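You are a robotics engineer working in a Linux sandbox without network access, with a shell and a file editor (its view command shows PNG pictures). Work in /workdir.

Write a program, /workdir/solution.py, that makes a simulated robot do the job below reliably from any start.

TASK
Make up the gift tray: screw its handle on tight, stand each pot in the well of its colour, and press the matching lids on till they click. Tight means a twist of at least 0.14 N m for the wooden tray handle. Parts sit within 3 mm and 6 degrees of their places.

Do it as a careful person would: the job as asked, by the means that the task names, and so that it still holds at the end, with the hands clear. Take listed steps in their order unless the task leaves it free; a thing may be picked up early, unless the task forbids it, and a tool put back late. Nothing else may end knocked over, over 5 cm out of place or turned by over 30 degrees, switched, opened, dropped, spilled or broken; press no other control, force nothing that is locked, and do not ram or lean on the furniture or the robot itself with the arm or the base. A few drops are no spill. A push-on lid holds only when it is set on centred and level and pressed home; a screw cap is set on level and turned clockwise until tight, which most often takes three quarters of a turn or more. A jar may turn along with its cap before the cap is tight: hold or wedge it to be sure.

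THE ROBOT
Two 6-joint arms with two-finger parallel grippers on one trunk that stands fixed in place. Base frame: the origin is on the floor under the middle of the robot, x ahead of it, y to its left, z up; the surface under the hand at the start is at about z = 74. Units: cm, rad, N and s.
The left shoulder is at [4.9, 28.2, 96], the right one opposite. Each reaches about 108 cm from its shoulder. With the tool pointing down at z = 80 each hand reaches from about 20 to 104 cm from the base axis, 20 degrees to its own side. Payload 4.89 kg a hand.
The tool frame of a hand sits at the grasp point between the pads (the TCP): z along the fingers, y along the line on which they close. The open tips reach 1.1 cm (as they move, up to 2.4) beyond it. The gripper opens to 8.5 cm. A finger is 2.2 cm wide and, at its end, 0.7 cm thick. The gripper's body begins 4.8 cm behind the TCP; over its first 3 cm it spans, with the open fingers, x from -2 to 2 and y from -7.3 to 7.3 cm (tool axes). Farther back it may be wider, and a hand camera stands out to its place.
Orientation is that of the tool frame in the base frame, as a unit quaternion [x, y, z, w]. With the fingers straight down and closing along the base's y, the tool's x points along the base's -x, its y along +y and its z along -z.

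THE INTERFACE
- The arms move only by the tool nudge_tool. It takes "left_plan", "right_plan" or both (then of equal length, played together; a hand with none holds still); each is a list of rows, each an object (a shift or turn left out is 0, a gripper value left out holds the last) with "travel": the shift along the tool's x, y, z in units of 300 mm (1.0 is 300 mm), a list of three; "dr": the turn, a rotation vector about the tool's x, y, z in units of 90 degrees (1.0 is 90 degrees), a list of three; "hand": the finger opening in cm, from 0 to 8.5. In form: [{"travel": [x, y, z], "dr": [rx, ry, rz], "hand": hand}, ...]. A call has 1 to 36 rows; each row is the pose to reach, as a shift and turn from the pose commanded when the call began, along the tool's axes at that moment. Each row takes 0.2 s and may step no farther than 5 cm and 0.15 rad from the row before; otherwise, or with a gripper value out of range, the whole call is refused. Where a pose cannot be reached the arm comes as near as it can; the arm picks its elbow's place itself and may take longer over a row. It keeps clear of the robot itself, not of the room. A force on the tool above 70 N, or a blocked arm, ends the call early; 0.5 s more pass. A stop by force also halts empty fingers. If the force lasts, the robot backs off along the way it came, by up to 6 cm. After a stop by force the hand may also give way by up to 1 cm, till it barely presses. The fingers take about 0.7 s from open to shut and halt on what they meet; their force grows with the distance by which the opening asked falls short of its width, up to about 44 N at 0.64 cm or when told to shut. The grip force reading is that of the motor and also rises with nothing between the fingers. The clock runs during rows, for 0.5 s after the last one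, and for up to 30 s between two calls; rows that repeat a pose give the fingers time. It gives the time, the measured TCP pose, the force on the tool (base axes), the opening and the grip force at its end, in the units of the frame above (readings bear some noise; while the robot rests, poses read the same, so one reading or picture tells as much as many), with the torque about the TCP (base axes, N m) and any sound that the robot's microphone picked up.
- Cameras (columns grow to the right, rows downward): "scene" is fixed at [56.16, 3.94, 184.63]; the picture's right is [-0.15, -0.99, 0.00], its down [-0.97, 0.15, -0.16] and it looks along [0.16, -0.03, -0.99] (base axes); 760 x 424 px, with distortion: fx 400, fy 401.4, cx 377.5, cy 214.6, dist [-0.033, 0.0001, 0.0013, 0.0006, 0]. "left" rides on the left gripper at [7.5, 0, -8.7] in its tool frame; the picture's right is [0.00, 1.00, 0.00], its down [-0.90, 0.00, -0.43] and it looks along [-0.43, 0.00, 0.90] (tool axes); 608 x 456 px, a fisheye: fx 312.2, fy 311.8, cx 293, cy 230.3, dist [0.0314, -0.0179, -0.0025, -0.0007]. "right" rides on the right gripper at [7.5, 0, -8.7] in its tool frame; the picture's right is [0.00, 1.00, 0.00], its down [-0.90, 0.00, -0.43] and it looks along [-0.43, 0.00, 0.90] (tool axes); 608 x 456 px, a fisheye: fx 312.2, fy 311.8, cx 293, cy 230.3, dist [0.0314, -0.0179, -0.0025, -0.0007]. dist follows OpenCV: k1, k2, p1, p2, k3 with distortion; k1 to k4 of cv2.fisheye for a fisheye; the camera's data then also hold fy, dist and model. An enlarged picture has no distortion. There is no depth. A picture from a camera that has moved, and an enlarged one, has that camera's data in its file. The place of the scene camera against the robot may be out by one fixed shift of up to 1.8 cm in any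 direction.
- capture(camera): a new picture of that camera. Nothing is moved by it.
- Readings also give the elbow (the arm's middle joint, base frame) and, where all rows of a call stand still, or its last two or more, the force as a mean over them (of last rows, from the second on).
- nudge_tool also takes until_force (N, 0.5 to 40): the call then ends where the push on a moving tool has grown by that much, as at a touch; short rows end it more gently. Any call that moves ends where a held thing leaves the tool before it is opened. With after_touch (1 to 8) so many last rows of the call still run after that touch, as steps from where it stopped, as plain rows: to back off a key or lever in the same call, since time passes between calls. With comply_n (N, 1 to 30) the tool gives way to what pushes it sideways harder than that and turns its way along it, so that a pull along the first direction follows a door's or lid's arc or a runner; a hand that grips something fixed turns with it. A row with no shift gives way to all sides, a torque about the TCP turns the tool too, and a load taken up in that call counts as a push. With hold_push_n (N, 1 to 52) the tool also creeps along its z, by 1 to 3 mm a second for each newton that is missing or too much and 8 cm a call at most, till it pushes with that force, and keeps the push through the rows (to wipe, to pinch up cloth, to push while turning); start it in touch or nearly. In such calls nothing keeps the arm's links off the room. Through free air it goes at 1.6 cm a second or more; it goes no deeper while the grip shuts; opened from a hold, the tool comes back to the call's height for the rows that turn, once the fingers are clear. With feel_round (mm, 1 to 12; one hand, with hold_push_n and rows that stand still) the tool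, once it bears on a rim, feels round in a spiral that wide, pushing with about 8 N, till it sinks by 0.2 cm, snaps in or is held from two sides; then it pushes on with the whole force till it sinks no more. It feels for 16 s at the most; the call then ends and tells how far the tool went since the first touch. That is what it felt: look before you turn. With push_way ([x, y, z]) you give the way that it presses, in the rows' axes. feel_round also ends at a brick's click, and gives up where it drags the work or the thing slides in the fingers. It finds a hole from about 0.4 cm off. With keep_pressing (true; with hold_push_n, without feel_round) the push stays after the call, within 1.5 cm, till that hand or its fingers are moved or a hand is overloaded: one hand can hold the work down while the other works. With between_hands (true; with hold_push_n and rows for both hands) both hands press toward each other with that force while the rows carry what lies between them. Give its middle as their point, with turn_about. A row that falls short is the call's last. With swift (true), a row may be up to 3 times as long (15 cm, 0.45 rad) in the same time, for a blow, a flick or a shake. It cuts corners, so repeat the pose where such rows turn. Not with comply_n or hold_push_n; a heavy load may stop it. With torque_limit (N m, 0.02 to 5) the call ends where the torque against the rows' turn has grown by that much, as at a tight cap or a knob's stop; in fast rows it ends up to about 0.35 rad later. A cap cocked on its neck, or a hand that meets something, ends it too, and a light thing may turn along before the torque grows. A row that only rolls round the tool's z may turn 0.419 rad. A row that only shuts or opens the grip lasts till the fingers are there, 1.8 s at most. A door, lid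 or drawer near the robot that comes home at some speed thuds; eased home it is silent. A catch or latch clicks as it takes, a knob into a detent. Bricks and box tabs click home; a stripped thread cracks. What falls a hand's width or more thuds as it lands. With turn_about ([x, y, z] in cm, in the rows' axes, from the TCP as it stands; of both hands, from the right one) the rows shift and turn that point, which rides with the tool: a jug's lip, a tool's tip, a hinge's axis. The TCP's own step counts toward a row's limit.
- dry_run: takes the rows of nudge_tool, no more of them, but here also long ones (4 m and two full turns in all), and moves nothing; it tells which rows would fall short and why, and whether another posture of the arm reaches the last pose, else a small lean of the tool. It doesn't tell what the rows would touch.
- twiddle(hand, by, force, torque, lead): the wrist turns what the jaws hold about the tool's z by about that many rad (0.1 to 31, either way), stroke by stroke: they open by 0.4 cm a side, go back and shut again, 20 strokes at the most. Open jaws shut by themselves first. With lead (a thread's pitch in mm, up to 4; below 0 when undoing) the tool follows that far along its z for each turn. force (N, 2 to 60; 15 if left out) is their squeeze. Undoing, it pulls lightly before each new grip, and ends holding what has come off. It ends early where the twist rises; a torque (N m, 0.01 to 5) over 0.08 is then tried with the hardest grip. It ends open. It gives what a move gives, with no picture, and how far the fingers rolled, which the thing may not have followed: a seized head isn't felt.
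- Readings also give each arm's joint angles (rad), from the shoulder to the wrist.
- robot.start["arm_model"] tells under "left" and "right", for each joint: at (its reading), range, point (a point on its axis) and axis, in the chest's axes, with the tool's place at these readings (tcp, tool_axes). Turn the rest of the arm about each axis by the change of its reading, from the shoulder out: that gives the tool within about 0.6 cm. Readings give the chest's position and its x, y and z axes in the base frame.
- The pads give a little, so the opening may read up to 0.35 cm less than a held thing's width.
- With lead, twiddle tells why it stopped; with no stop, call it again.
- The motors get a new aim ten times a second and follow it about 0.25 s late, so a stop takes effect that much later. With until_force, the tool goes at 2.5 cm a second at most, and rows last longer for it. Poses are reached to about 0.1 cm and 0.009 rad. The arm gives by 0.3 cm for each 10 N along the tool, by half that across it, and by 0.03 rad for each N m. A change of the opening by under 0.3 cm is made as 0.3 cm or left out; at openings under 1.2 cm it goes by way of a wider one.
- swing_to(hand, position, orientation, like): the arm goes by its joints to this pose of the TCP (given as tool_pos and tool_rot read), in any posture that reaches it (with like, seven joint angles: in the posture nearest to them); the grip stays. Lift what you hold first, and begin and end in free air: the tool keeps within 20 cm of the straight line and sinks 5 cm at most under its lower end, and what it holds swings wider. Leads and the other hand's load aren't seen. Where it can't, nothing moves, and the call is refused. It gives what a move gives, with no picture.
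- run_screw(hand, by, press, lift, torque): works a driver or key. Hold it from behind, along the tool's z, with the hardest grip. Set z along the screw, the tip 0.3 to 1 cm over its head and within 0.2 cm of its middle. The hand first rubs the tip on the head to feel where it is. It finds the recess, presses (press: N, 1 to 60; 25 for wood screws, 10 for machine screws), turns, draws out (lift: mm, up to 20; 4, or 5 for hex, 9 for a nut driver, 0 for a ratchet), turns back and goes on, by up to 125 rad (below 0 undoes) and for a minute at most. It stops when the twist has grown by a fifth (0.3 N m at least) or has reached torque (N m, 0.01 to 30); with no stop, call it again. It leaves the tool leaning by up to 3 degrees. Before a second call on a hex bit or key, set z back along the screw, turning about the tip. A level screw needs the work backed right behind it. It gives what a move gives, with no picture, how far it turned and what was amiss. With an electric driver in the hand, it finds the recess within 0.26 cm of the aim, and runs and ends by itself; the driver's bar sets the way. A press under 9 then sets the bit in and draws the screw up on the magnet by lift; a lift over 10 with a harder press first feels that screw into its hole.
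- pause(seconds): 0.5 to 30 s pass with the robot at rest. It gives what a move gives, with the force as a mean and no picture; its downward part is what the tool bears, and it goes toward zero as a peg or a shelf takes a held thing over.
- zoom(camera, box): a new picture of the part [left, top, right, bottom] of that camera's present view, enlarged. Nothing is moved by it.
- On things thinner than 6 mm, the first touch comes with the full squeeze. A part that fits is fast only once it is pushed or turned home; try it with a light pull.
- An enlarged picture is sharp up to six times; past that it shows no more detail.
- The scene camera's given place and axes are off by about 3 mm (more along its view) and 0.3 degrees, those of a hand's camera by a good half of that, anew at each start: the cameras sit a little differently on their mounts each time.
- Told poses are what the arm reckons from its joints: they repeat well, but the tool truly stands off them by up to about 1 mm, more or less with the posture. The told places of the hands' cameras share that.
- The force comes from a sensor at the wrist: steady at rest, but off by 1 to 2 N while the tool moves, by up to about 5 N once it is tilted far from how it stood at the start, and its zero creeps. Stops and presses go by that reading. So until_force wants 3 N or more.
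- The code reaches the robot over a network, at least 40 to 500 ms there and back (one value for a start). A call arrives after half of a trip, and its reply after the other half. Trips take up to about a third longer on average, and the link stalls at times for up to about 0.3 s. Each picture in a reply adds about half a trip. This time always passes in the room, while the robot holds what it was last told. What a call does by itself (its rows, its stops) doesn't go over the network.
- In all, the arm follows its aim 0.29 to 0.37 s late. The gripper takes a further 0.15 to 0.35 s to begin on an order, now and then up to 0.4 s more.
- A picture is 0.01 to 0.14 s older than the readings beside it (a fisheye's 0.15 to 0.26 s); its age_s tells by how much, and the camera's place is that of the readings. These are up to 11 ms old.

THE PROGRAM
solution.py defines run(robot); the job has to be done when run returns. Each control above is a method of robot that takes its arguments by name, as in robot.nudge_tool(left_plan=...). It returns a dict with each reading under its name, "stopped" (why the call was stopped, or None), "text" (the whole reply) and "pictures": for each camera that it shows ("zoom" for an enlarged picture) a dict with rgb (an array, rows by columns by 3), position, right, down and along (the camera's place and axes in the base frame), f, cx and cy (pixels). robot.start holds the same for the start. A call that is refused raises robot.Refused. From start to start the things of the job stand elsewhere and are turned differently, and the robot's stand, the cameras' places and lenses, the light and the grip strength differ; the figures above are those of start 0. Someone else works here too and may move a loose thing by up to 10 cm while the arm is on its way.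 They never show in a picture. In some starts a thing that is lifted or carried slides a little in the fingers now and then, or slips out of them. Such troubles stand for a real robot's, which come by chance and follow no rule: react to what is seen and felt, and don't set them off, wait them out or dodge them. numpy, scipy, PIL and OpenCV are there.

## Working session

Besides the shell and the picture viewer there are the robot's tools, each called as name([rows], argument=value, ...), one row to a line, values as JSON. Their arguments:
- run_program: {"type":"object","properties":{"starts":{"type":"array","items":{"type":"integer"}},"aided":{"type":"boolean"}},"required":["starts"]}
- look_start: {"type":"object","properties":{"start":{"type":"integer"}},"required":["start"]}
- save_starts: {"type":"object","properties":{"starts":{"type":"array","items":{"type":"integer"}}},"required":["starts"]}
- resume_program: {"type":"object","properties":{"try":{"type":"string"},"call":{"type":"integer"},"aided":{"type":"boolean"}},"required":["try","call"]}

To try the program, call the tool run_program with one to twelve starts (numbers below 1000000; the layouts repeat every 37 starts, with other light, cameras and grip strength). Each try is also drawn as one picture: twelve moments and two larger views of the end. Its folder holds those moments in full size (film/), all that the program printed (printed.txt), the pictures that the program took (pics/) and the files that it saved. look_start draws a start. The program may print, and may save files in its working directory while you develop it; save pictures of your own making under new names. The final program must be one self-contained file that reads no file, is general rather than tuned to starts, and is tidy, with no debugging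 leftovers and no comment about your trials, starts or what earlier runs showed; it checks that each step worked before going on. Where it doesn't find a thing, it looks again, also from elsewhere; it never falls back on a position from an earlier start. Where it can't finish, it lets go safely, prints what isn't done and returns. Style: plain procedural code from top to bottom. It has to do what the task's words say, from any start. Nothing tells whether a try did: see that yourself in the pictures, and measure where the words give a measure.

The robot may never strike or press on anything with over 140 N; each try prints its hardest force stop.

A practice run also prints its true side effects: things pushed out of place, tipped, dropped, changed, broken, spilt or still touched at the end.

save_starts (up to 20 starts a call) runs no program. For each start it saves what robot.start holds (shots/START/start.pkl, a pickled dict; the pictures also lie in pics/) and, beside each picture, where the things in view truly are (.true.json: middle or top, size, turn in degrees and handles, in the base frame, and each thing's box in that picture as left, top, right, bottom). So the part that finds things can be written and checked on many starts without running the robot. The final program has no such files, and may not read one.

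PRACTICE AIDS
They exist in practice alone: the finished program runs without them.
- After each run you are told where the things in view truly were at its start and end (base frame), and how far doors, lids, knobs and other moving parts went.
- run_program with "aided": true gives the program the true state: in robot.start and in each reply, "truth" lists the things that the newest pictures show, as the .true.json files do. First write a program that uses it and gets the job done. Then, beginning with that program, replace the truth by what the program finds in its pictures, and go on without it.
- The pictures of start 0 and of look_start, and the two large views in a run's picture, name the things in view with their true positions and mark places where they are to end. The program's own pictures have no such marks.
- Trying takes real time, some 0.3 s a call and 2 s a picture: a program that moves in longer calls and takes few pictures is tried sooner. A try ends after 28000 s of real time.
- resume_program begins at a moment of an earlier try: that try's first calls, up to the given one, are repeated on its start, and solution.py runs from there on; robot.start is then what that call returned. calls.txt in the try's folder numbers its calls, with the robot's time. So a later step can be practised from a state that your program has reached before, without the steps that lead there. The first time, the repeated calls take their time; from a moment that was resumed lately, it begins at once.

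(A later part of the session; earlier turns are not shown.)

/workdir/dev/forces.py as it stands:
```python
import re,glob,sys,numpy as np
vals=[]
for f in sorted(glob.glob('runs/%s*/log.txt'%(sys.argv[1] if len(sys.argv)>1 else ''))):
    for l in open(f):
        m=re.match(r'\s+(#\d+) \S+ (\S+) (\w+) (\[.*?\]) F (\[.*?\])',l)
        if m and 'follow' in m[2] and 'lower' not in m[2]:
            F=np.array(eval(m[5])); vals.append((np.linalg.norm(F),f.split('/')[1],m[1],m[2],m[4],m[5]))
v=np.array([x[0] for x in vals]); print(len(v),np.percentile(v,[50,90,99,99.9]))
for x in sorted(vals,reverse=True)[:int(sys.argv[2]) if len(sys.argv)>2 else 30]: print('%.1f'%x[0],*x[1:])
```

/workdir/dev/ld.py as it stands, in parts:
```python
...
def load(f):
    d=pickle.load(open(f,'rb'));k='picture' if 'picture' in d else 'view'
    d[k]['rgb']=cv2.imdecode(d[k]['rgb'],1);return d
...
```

run_program(starts=[83,84,85,86,87,88,89,90])

```text
start 83: the program ran to its end; ended at 1736 s after 718 calls; force stops 0; side effects: none; picture: runs/033_start83/film.png
truly, at the start (base frame, cm): wooden gift tray middle [80.5, -1.5, 75.7], turned -90.0 degrees; red band pot middle [98.8, 24.7, 76.1], turned 142.0 degrees; blue band pot middle [63.6, 14.6, 76.1], turned -60.0 degrees; yellow band pot middle [89.6, 34.5, 76.1], turned -153.0 degrees; purple band pot middle [67.4, 38.0, 76.1], turned -79.0 degrees; green band pot middle [80.7, 31.1, 76.1], turned 18.0 degrees; orange band pot middle [85.1, 22.2, 76.1], turned 68.0 degrees; white band pot middle [65.7, 27.4, 76.1], turned 67.0 degrees; black band pot middle [76.7, 21.7, 76.1], turned -162.0 degrees; red pot lid middle [69.5, -26.1, 74.6], turned -93.0 degrees; blue pot lid middle [91.9, -19.7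, 74.6], turned -107.0 degrees; yellow pot lid middle [62.7, -5.1, 74.6], turned 107.0 degrees; purple pot lid middle [101.2, -30.3, 74.6], turned 16.0 degrees; green pot lid middle [93.2, -38.5, 74.6], turned -79.0 degrees; orange pot lid middle [61.6, -19.2, 74.6], turned -76.0 degrees; white pot lid middle [84.6, -35.2, 74.6], turned -112.0 degrees
truly, at the end (base frame, cm): wooden gift tray middle [80.4, -1.7, 75.7], turned -91.0 degrees; red band pot middle [71.8, -1.5, 76.8], turned 121.0 degrees; blue band pot middle [74.2, -7.6, 76.8], turned -60.0 degrees; yellow band pot middle [80.3, -10.2, 76.8], turned -101.0 degrees; purple band pot middle [86.4, -7.7, 76.8], turned -68.0 degrees; green band pot middle [88.8, -1.8, 76.8], turned -50.0 degrees; orange band pot middle [86.4, 4.3, 76.8], turned 160.0 degrees; white band pot middle [80.4, 6.7, 76.8], turned 3.0 degrees; black band pot middle [74.5, 4.3, 76.8], turned 133.0 degrees; red pot lid middle [71.8, -1.5, 78.6], turned -110.0 degrees; blue pot lid middle [74.2, -7.6, 78.6], turned -68.0 degrees; yellow pot lid middle [80.3, -10.2, 78.6], turned 113.0 degrees; purple pot lid middle [86.4, -7.7, 78.6], turned 31.0 degrees; green pot lid middle [88.8, -1.8, 78.6], turned 92.0 degrees; orange pot lid middle [86.4, 4.3, 78.6], turned -17.0 degrees; white pot lid middle [80.4, 6.7, 78.6], turned -93.0 degrees
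Trouble: the purple pot slipped out of the fingers
Trouble: the blue pot slipped out of the fingers
Trouble: the yellow lid slipped out of the fingers
Trouble: the blue lid slipped out of the fingers
Trouble: the black lid slipped out of the fingers
The gift tray is made up.

start 84: the program ran to its end; ended at 1737 s after 804 calls; force stops 0; side effects: none; picture: runs/033_start84/film.png
truly, at the start (base frame, cm): wooden gift tray middle [84.0, 5.6, 75.7], turned -175.0 degrees; red band pot middle [65.1, 3.3, 76.1], turned -95.0 degrees; blue band pot middle [74.4, 33.4, 76.1], turned 67.0 degrees; yellow band pot middle [65.8, 23.4, 76.1], turned -180.0 degrees; purple band pot middle [64.2, 40.5, 76.1], turned 5.0 degrees; green band pot middle [74.2, 41.7, 76.1], turned -173.0 degrees; orange band pot middle [89.7, 38.4, 76.1], turned -11.0 degrees; white band pot middle [86.2, 24.7, 76.1], turned 127.0 degrees; black band pot middle [93.8, 25.9, 76.1], turned 5.0 degrees; red pot lid middle [65.2, -23.6, 74.6], turned 166.0 degrees; blue pot lid middle [85.2, -16.4, 74.6], turned -165.0 degrees; yellow pot lid middle [74.1, -15.9, 74.6], turned -17.0 degrees; purple pot lid middle [75.2, -23.7, 74.6], turned -176.0 degrees; green pot lid middle [63.2, -12.5, 74.6], turned -97.0 degrees; orange pot lid middle [93.9, -16.5, 74.6], turned 27.0 degrees; white pot lid middle [82.3, -31.7, 74.6], turned -102.0 degrees
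truly, at the end (base frame, cm): wooden gift tray middle [83.9, 5.6, 75.7], turned -175.0 degrees; red band pot middle [83.2, 13.9, 76.8], turned -13.0 degrees; blue band pot middle [77.5, 11.0, 76.8], turned -40.0 degrees; yellow band pot middle [75.5, 5.0, 76.8], turned 122.0 degrees; purple band pot middle [78.4, -0.8, 76.8], turned 28.0 degrees; green band pot middle [84.5, -2.8, 76.8], turned 73.0 degrees; orange band pot middle [90.2, 0.1, 76.8], turned -75.0 degrees; white band pot middle [92.2, 6.3, 76.8], turned 76.0 degrees; black band pot middle [89.3, 12.0, 76.8], turned -2.0 degrees; red pot lid middle [83.2, 13.9, 78.6], turned -83.0 degrees; blue pot lid middle [77.5, 11.0, 78.6], turned -45.0 degrees; yellow pot lid middle [75.5, 5.0, 78.6], turned -73.0 degrees; purple pot lid middle [78.4, -0.8, 78.6], turned -137.0 degrees; green pot lid middle [84.5, -2.8, 78.6], turned -157.0 degrees; orange pot lid middle [90.2, 0.1, 78.6], turned 59.0 degrees; white pot lid middle [92.2, 6.3, 78.6], turned -99.0 degrees
Trouble: the wooden handle is not where it was
Trouble: the blue pot slipped out of the fingers
Trouble: the red pot slipped out of the fingers
Trouble: the green pot slipped out of the fingers
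Trouble: the white lid slipped out of the fingers
Trouble: the white lid slipped out of the fingers
The gift tray is made up.

start 85: the program ran to its end; ended at 1945 s after 833 calls; force stops 0; side effects: none; picture: runs/033_start85/film.png
truly, at the start (base frame, cm): wooden gift tray middle [84.8, 0.3, 75.7], turned -97.0 degrees; red band pot middle [81.8, 27.5, 76.1], turned -109.0 degrees; blue band pot middle [91.0, 35.1, 76.1], turned 75.0 degrees; yellow band pot middle [65.1, 16.0, 76.1], turned 73.0 degrees; purple band pot middle [66.2, 35.9, 76.1], turned 88.0 degrees; green band pot middle [75.6, 36.0, 76.1], turned 77.0 degrees; orange band pot middle [63.4, 23.9, 76.1], turned -73.0 degrees; white band pot middle [101.0, 26.2, 76.1], turned 61.0 degrees; black band pot middle [65.4, 6.5, 76.1], turned -28.0 degrees; red pot lid middle [80.2, -31.9, 74.6], turned -33.0 degrees; blue pot lid middle [85.4, -22.7, 74.6], turned 172.0 degrees; yellow pot lid middle [96.0, -39.1, 74.6], turned -7.0 degrees; purple pot lid middle [84.9, -40.9, 74.6], turned 101.0 degrees; green pot lid middle [70.0, -19.2, 74.6], turned 93.0 degrees; orange pot lid middle [78.1, -21.5, 74.6], turned -90.0 degrees; white pot lid middle [94.4, -25.7, 74.6], turned -47.0 degrees
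truly, at the end (base frame, cm): wooden gift tray middle [84.1, -0.6, 75.7], turned -91.0 degrees; red band pot middle [75.7, -0.3, 76.8], turned -121.0 degrees; blue band pot middle [78.0, -6.3, 76.8], turned -107.0 degrees; yellow band pot middle [83.8, -9.0, 76.8], turned -171.0 degrees; purple band pot middle [89.8, -6.7, 76.8], turned -111.0 degrees; green band pot middle [92.6, -0.8, 76.8], turned 133.0 degrees; orange band pot middle [90.1, 5.4, 76.8], turned -16.0 degrees; white band pot middle [84.1, 7.9, 76.8], turned -82.0 degrees; black band pot middle [78.3, 5.5, 76.8], turned -76.0 degrees; red pot lid middle [75.7, -0.3, 78.6], turned -69.0 degrees; blue pot lid middle [78.0, -6.3, 78.6], turned 146.0 degrees; yellow pot lid middle [83.8, -9.0, 78.6], turned 45.0 degrees; purple pot lid middle [89.8, -6.7, 78.6], turned -167.0 degrees; green pot lid middle [92.6, -0.8, 78.6], turned -26.0 degrees; orange pot lid middle [90.1, 5.4, 78.6], turned -110.0 degrees; white pot lid middle [84.1, 7.9, 78.6], turned -44.0 degrees
Trouble: the purple pot slipped out of the fingers
Trouble: the blue pot slipped out of the fingers
Trouble: the blue pot slipped out of the fingers
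Trouble: the black pot slipped out of the fingers
Trouble: the orange pot slipped out of the fingers
The gift tray is made up.

start 86: the program ran to its end; ended at 1323 s after 563 calls; force stops 0; side effects: none; picture: runs/033_start86/film.png
truly, at the start (base frame, cm): wooden gift tray middle [85.5, 3.5, 75.7], turned -90.0 degrees; red band pot middle [72.4, 22.2, 76.1], turned 29.0 degrees; blue band pot middle [68.1, 9.3, 76.1], turned 145.0 degrees; yellow band pot middle [100.1, 23.4, 76.1], turned -120.0 degrees; purple band pot middle [69.8, 44.5, 76.1], turned 136.0 degrees; green band pot middle [89.8, 30.6, 76.1], turned -19.0 degrees; orange band pot middle [73.7, 31.4, 76.1], turned 63.0 degrees; white band pot middle [82.7, 40.7, 76.1], turned -39.0 degrees; black band pot middle [91.0, 22.4, 76.1], turned -52.0 degrees; red pot lid middle [79.4, -27.6, 74.6], turned 7.0 degrees; blue pot lid middle [68.0, -1.2, 74.6], turned 73.0 degrees; yellow pot lid middle [90.1, -34.6, 74.6], turned -128.0 degrees; purple pot lid middle [92.8, -14.5, 74.6], turned 65.0 degrees; green pot lid middle [95.7, -25.8, 74.6], turned -3.0 degrees; orange pot lid middle [79.2, -19.0, 74.6], turned 174.0 degrees; white pot lid middle [65.5, -19.8, 74.6], turned -50.0 degrees
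truly, at the end (base frame, cm): wooden gift tray middle [85.5, 3.5, 75.7], turned -90.0 degrees; red band pot middle [77.1, 3.7, 76.8], turned 34.0 degrees; blue band pot middle [79.6, -2.3, 76.8], turned 58.0 degrees; yellow band pot middle [85.4, -5.0, 76.8], turned -91.0 degrees; purple band pot middle [91.5, -2.6, 76.8], turned 141.0 degrees; green band pot middle [94.0, 3.5, 76.8], turned -14.0 degrees; orange band pot middle [91.6, 9.4, 76.8], turned 160.0 degrees; white band pot middle [85.6, 11.9, 76.8], turned -105.0 degrees; black band pot middle [79.5, 9.4, 76.8], turned -91.0 degrees; red pot lid middle [77.1, 3.7, 78.6], turned 4.0 degrees; blue pot lid middle [79.6, -2.3, 78.6], turned 22.0 degrees; yellow pot lid middle [85.4, -5.0, 78.6], turned -132.0 degrees; purple pot lid middle [91.5, -2.6, 78.6], turned 78.0 degrees; green pot lid middle [94.0, 3.5, 78.6], turned -123.0 degrees; orange pot lid middle [91.6, 9.4, 78.6], turned -169.0 degrees; white pot lid middle [85.6, 11.9, 78.6], turned 56.0 degrees
Trouble: the blue pot slipped out of the fingers
The gift tray is made up.

start 87: the program ran to its end; ended at 2008 s after 840 calls; force stops 0; side effects: none; picture: runs/033_start87/film.png
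truly, at the start (base frame, cm): wooden gift tray middle [81.7, -4.5, 75.7], turned -88.0 degrees; red band pot middle [76.9, 26.8, 76.1], turned -6.0 degrees; blue band pot middle [90.4, 14.1, 76.1], turned 111.0 degrees; yellow band pot middle [99.7, 18.5, 76.1], turned 149.0 degrees; purple band pot middle [62.1, 18.8, 76.1], turned -5.0 degrees; green band pot middle [69.8, 31.3, 76.1], turned 109.0 degrees; orange band pot middle [62.8, 8.3, 76.1], turned -170.0 degrees; white band pot middle [85.5, 29.9, 76.1], turned -153.0 degrees; black band pot middle [73.1, 15.4, 76.1], turned -39.0 degrees; red pot lid middle [64.2, -15.9, 74.6], turned -176.0 degrees; blue pot lid middle [96.7, -43.4, 74.6], turned 73.0 degrees; yellow pot lid middle [76.1, -43.5, 74.6], turned 143.0 degrees; purple pot lid middle [83.4, -27.9, 74.6], turned -80.0 degrees; green pot lid middle [65.0, -43.6, 74.6], turned -67.0 degrees; orange pot lid middle [91.7, -25.3, 74.6], turned 84.0 degrees; white pot lid middle [72.8, -34.8, 74.6], turned -81.0 degrees
truly, at the end (base frame, cm): wooden gift tray middle [81.8, -4.8, 75.7], turned -89.0 degrees; red band pot middle [73.3, -4.9, 76.8], turned -69.0 degrees; blue band pot middle [75.9, -10.8, 76.8], turned 82.0 degrees; yellow band pot middle [81.9, -13.3, 76.8], turned 149.0 degrees; purple band pot middle [88.0, -10.5, 76.8], turned -76.0 degrees; green band pot middle [90.2, -4.7, 76.8], turned 136.0 degrees; orange band pot middle [87.5, 1.4, 76.8], turned 132.0 degrees; white band pot middle [81.5, 3.6, 76.8], turned 141.0 degrees; black band pot middle [75.7, 1.0, 76.8], turned -97.0 degrees; red pot lid middle [73.3, -4.9, 78.6], turned -159.0 degrees; blue pot lid middle [75.9, -10.8, 78.6], turned 42.0 degrees; yellow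 pot lid middle [81.9, -13.3, 78.6], turned -89.0 degrees; purple pot lid middle [88.0, -10.5, 78.6], turned -167.0 degrees; green pot lid middle [90.2, -4.7, 78.6], turned -34.0 degrees; orange pot lid middle [87.5, 1.4, 78.6], turned 0.0 degrees; white pot lid middle [81.5, 3.6, 78.6], turned -105.0 degrees
Trouble: the wooden handle slipped out of the fingers
Trouble: the red pot is not where it was
Trouble: the red pot slipped out of the fingers
Trouble: the orange lid slipped out of the fingers
Trouble: the orange lid slipped out of the fingers
Trouble: the orange lid slipped out of the fingers
The gift tray is made up.

start 88: the program ran to its end; ended at 1752 s after 799 calls; force stops 0; side effects: none; picture: runs/033_start88/film.png
truly, at the start (base frame, cm): wooden gift tray middle [82.7, 7.8, 75.7], turned -93.0 degrees; red band pot middle [93.4, 44.3, 76.1], turned -44.0 degrees; blue band pot middle [65.2, 33.7, 76.1], turned 61.0 degrees; yellow band pot middle [87.7, 34.0, 76.1], turned 60.0 degrees; purple band pot middle [61.1, 44.2, 76.1], turned 58.0 degrees; green band pot middle [77.6, 33.3, 76.1], turned -99.0 degrees; orange band pot middle [70.7, 45.0, 76.1], turned -102.0 degrees; white band pot middle [90.0, 26.0, 76.1], turned -36.0 degrees; black band pot middle [64.5, 21.9, 76.1], turned -22.0 degrees; red pot lid middle [63.9, 1.1, 74.6], turned -169.0 degrees; blue pot lid middle [68.2, -19.4, 74.6], turned 84.0 degrees; yellow pot lid middle [74.4, -10.5, 74.6], turned 158.0 degrees; purple pot lid middle [103.8, -23.4, 74.6], turned 4.0 degrees; green pot lid middle [64.4, -8.0, 74.6], turned -136.0 degrees; orange pot lid middle [83.8, -11.8, 74.6], turned 3.0 degrees; white pot lid middle [87.2, -19.9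, 74.6], turned -85.0 degrees
truly, at the end (base frame, cm): wooden gift tray middle [82.8, 7.9, 75.7], turned -92.0 degrees; red band pot middle [74.2, 8.2, 76.8], turned -117.0 degrees; blue band pot middle [76.4, 2.2, 76.8], turned -5.0 degrees; yellow band pot middle [82.3, -0.6, 76.8], turned 131.0 degrees; purple band pot middle [88.4, 1.7, 76.8], turned -30.0 degrees; green band pot middle [91.2, 7.4, 76.8], turned -164.0 degrees; orange band pot middle [89.0, 13.7, 76.8], turned -24.0 degrees; white band pot middle [83.2, 16.3, 76.8], turned -89.0 degrees; black band pot middle [77.2, 14.1, 76.8], turned -76.0 degrees; red pot lid middle [74.2, 8.2, 78.6], turned -178.0 degrees; blue pot lid middle [76.4, 2.2, 78.6], turned 31.0 degrees; yellow pot lid middle [82.3, -0.6, 78.6], turned 174.0 degrees; purple pot lid middle [88.4, 1.7, 78.6], turned 50.0 degrees; green pot lid middle [91.2, 7.4, 78.6], turned -82.0 degrees; orange pot lid middle [89.0, 13.7, 78.6], turned -15.0 degrees; white pot lid middle [83.2, 16.3, 78.6], turned -27.0 degrees
Trouble: the purple pot slipped out of the fingers
Trouble: there is no room to set down the purple pot
Trouble: the purple lid slipped out of the fingers
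Trouble: the purple lid slipped out of the fingers
Trouble: the yellow lid slipped out of the fingers
Trouble: the black lid slipped out of the fingers
The gift tray is made up.

start 89: the program ran to its end; ended at 1533 s after 662 calls; force stops 0; side effects: none; picture: runs/033_start89/film.png
truly, at the start (base frame, cm): wooden gift tray middle [80.5, -1.5, 75.7], turned -90.0 degrees; red band pot middle [84.2, 17.8, 76.1], turned -32.0 degrees; blue band pot middle [64.0, -5.5, 76.1], turned 175.0 degrees; yellow band pot middle [61.9, 13.3, 76.1], turned -4.0 degrees; purple band pot middle [67.8, 37.7, 76.1], turned 169.0 degrees; green band pot middle [72.9, 20.8, 76.1], turned 96.0 degrees; orange band pot middle [63.8, 26.4, 76.1], turned -124.0 degrees; white band pot middle [80.6, 28.2, 76.1], turned -145.0 degrees; black band pot middle [78.2, 36.8, 76.1], turned -7.0 degrees; red pot lid middle [85.0, -40.5, 74.6], turned 109.0 degrees; blue pot lid middle [98.8, -25.0, 74.6], turned 171.0 degrees; yellow pot lid middle [75.6, -19.0, 74.6], turned -167.0 degrees; purple pot lid middle [85.6, -28.8, 74.6], turned 174.0 degrees; green pot lid middle [62.8, -18.0, 74.6], turned -97.0 degrees; orange pot lid middle [65.8, -26.0, 74.6], turned 168.0 degrees; white pot lid middle [87.4, -19.9, 74.6], turned -116.0 degrees
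truly, at the end (base frame, cm): wooden gift tray middle [80.4, -1.6, 75.7], turned -91.0 degrees; red band pot middle [71.9, -1.4, 76.8], turned -36.0 degrees; blue band pot middle [74.3, -7.5, 76.8], turned 143.0 degrees; yellow band pot middle [80.3, -10.2, 76.8], turned 89.0 degrees; purple band pot middle [86.3, -7.6, 76.8], turned 152.0 degrees; green band pot middle [88.9, -1.6, 76.8], turned 96.0 degrees; orange band pot middle [86.4, 4.3, 76.8], turned -44.0 degrees; white band pot middle [80.6, 6.9, 76.8], turned 154.0 degrees; black band pot middle [74.6, 4.4, 76.8], turned -72.0 degrees; red pot lid middle [71.9, -1.4, 78.6], turned 80.0 degrees; blue pot lid middle [74.3, -7.5, 78.6], turned 130.0 degrees; yellow pot lid middle [80.3, -10.2, 78.6], turned 149.0 degrees; purple pot lid middle [86.3, -7.6, 78.6], turned -142.0 degrees; green pot lid middle [88.9, -1.6, 78.6], turned 125.0 degrees; orange pot lid middle [86.4, 4.3, 78.6], turned -130.0 degrees; white pot lid middle [80.6, 6.9, 78.6], turned -157.0 degrees
Trouble: the wooden handle slipped out of the fingers
Trouble: the yellow pot slipped out of the fingers
Trouble: the black lid slipped out of the fingers
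The gift tray is made up.

start 90: the program ran to its end; ended at 1541 s after 683 calls; force stops 0; side effects: none; picture: runs/033_start90/film.png
truly, at the start (base frame, cm): wooden gift tray middle [82.6, -0.4, 75.7], turned -98.0 degrees; red band pot middle [62.4, 7.3, 76.1], turned 73.0 degrees; blue band pot middle [94.5, 22.0, 76.1], turned -11.0 degrees; yellow band pot middle [68.2, 31.2, 76.1], turned -77.0 degrees; purple band pot middle [64.2, 38.4, 76.1], turned -103.0 degrees; green band pot middle [76.9, 32.8, 76.1], turned 108.0 degrees; orange band pot middle [75.7, 23.1, 76.1], turned 56.0 degrees; white band pot middle [92.0, 33.4, 76.1], turned 173.0 degrees; black band pot middle [67.6, 22.7, 76.1], turned -142.0 degrees; red pot lid middle [67.3, -29.8, 74.6], turned 57.0 degrees; blue pot lid middle [90.5, -36.0, 74.6], turned 42.0 degrees; yellow pot lid middle [81.3, -24.7, 74.6], turned 56.0 degrees; purple pot lid middle [90.1, -23.2, 74.6], turned -101.0 degrees; green pot lid middle [63.4, -5.7, 74.6], turned -24.0 degrees; orange pot lid middle [61.9, -38.9, 74.6], turned -160.0 degrees; white pot lid middle [66.5, -19.1, 74.6], turned 87.0 degrees
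truly, at the end (base frame, cm): wooden gift tray middle [82.6, -0.3, 75.7], turned -98.0 degrees; red band pot middle [74.2, 1.0, 76.8], turned 133.0 degrees; blue band pot middle [75.7, -5.4, 76.8], turned -35.0 degrees; yellow band pot middle [81.4, -8.7, 76.8], turned 92.0 degrees; purple band pot middle [87.6, -7.1, 76.8], turned -109.0 degrees; green band pot middle [90.9, -1.4, 76.8], turned -143.0 degrees; orange band pot middle [89.4, 4.6, 76.8], turned 144.0 degrees; white band pot middle [83.8, 7.9, 76.8], turned 86.0 degrees; black band pot middle [77.5, 6.5, 76.8], turned 151.0 degrees; red pot lid middle [74.2, 1.0, 78.6], turned 25.0 degrees; blue pot lid middle [75.7, -5.4, 78.6], turned -50.0 degrees; yellow pot lid middle [81.4, -8.7, 78.6], turned 17.0 degrees; purple pot lid middle [87.6, -7.1, 78.6], turned -72.0 degrees; green pot lid middle [90.9, -1.4, 78.6], turned 120.0 degrees; orange pot lid middle [89.4, 4.6, 78.6], turned -127.0 degrees; white pot lid middle [83.8, 7.9, 78.6], turned 180.0 degrees
Trouble: the white pot slipped out of the fingers
Trouble: the white pot slipped out of the fingers
Trouble: the blue lid slipped out of the fingers
Trouble: the black lid slipped out of the fingers
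The gift tray is made up.
```

```bash
cd /workdir && python3 dev/forces.py 033 3; grep -c SHORT runs/033*/log.txt | tr '\n' ' '; python3 - <<'E'
import pickle,glob,numpy as np
last=None
for f in sorted(glob.glob('/workdir/runs/033_start85/m*.pk')):
    t=pickle.load(open(f,'rb'))['things'].get('tray')
    v=np.array([t[0,3],t[1,3],np.degrees(np.arctan2(t[1,0],t[0,0]))])
    if last is None or np.abs((v-last)*[1,1,.15]).max()>.25: print(f[-28:],v.round(1))
    last=v
E
grep "DROP\|TROUBLE\|FOUND\|relay" runs/033_start85/log.txt | cut -c1-130
```

```text
3061 [0.96436508 1.74928557 3.13399057 4.07185461]
4.9 033_start84 #121 travel/follow/act [82.81, 5.1, 89.32] [-0.1, 1.8, 4.6]
4.3 033_start84 #125 let_go/follow/act [80.18, 2.96, 88.02] [0.1, 1.4, 4.1]
4.1 033_start84 #120 travel/follow/act [82.81, 4.92, 89.17] [-0.9, 1.5, 3.7]
runs/033_start83/log.txt:0 runs/033_start84/log.txt:0 runs/033_start85/log.txt:0 runs/033_start86/log.txt:0 runs/033_start87/log.txt:0 runs/033_start88/log.txt:0 runs/033_start89/log.txt:0 runs/033_start90/log.txt:0 rt85/m0005_017_find_parts.pk [84.9  0.3 37.1]
tart85/m0070_040_see_part.pk [84.9  0.3 37.1]
tart85/m0111_051_see_part.pk [84.8  0.5 39.2]
rt85/m0129_057_find_parts.pk [85.   0.4 37.5]
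tart85/m0188_088_see_load.pk [84.8  0.7 37.1]
rt85/m0213_103_check_seat.pk [85.   0.4 37.2]
rt85/m0235_107_find_parts.pk [84.2 -0.6 42.7]
rt85/m0428_178_check_seat.pk [84.2 -0.4 44.7]
rt85/m0446_181_find_parts.pk [84.3 -0.5 42.8]
rt85/m0511_212_check_seat.pk [84.2 -0.5 44.7]
rt85/m0549_222_find_parts.pk [84.3 -0.5 42.3]
rt85/m0594_246_check_seat.pk [84.1 -0.7 44.8]
FOUND #66 handle score 0.52 [67.73, -27.65, 75.57] slant 89 [] 31s
DROP ('pot', 'purple') 12 24
TROUBLE #120 in set_down RuntimeError('the purple pot slipped out of the fingers')
FOUND #161 pot score 0.15 [66.47, 7.02, 76.81] slant 27 [] 15s
FOUND #170 pot score 0.40 [93.61, -0.88, 77.43] slant 62 [] 15s
DROP ('pot', 'blue') 10 20
TROUBLE #227 in set_down RuntimeError('the blue pot slipped out of the fingers')
FOUND #266 pot score 0.48 [75.51, -0.96, 77.47] slant 56 [] 25s
FOUND #277 pot score 0.52 [75.36, -1.02, 77.58] slant 57 [] 29s
FOUND #286 pot score 0.24 [66.22, -37.07, 76.18] slant 177 [] 14s
FOUND #295 pot score 0.27 [66.08, -36.77, 76.28] slant 175 [] 15s
FOUND #307 pot score 0.50 [65.35, 6.57, 76.12] slant 0 [] 13s
DROP ('pot', 'blue') 8 16
TROUBLE #322 in set_down RuntimeError('the blue pot slipped out of the fingers')
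FOUND #365 pot score 0.07 [68.66, -20.39, 76.82] slant 31 [] 17s
FOUND #373 pot score 0.45 [77.64, -6.93, 77.54] slant 59 [] 17s
  relay ('pot', 'blue') cost 4.2 right tilt 60 [65.05, -10.82, 74.0] z[0.0, 0.0, 1.0]
FOUND #396 pot score 0.52 [65.01, -10.76, 76.12] slant 0 [] 14s
DROP ('pot', 'black') 14 17
TROUBLE #438 in set_down RuntimeError('the black pot slipped out of the fingers')
FOUND #477 pot score 0.24 [65.82, -36.89, 76.28] slant 174 [] 15s
FOUND #486 pot score 0.28 [66.03, -37.05, 76.3] slant 174 [] 13s
FOUND #496 pot score 0.62 [78.17, 5.59, 76.85] slant 2 [] 14s
DROP ('pot', 'orange') 0 24
TROUBLE #540 in set_down RuntimeError('the orange pot slipped out of the fingers')
FOUND #577 pot score 0.48 [69.72, 20.76, 76.12] slant 0 [] 14s
```

```bash
cd /workdir && ls runs | tail -12 && wc -l src/*.py && ls runs/033_start85 | head -80
```

```text
030_start81
030_start82
031_start82
032_start82
033_start83
033_start84
033_start85
033_start86
033_start87
033_start88
033_start89
033_start90
  199 src/1_model.py
  332 src/2_see.py
  275 src/3_move.py
  189 src/4_look.py
  347 src/5_job.py
 1342 total
calls.txt
f0066_handle.jpg
f0066_handle.pk
f0161_pot.jpg
f0161_pot.pk
f0170_pot.jpg
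f0170_pot.pk
f0266_pot.jpg
f0266_pot.pk
f0277_pot.jpg
f0277_pot.pk
f0286_pot.jpg
f0286_pot.pk
f0295_pot.jpg
f0295_pot.pk
f0307_pot.jpg
f0307_pot.pk
f0365_pot.jpg
f0365_pot.pk
f0373_pot.jpg
f0373_pot.pk
f0396_pot.jpg
f0396_pot.pk
f0477_pot.jpg
f0477_pot.pk
f0486_pot.jpg
f0486_pot.pk
f0496_pot.jpg
f0496_pot.pk
f0577_pot.jpg
f0577_pot.pk
film
film.png
log.txt
m0005_017_find_parts.jpg
m0005_017_find_parts.pk
m0006_011_find_parts.jpg
m0006_011_find_parts.pk
m0006_013_find_parts.jpg
m0006_013_find_parts.pk
m0008_012_find_parts.jpg
m0008_012_find_parts.pk
m0008_016_find_parts.jpg
m0008_016_find_parts.pk
m0009_014_find_parts.jpg
m0009_014_find_parts.pk
m0009_015_find_parts.jpg
m0009_015_find_parts.pk
m0013_018_find_parts.jpg
m0013_018_find_parts.pk
m0013_032_find_parts.jpg
m0013_032_find_parts.pk
m0013_038_find_parts.jpg
m0013_038_find_parts.pk
m0020_020_find_parts.jpg
m0020_020_find_parts.pk
m0020_021_find_parts.jpg
m0020_021_find_parts.pk
m0020_023_find_parts.jpg
m0020_023_find_parts.pk
m0020_027_find_parts.jpg
m0020_027_find_parts.pk
m0020_034_find_parts.jpg
m0020_034_find_parts.pk
m0020_036_find_parts.jpg
m0020_036_find_parts.pk
m0021_022_find_parts.jpg
m0021_022_find_parts.pk
m0021_026_find_parts.jpg
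m0021_026_find_parts.pk
m0021_029_find_parts.jpg
m0021_029_find_parts.pk
m0023_019_find_parts.jpg
m0023_019_find_parts.pk
m0023_025_find_parts.jpg
m0023_025_find_parts.pk
m0023_030_find_parts.jpg
m0023_030_find_parts.pk
m0023_031_find_parts.jpg
m0023_031_find_parts.pk
```

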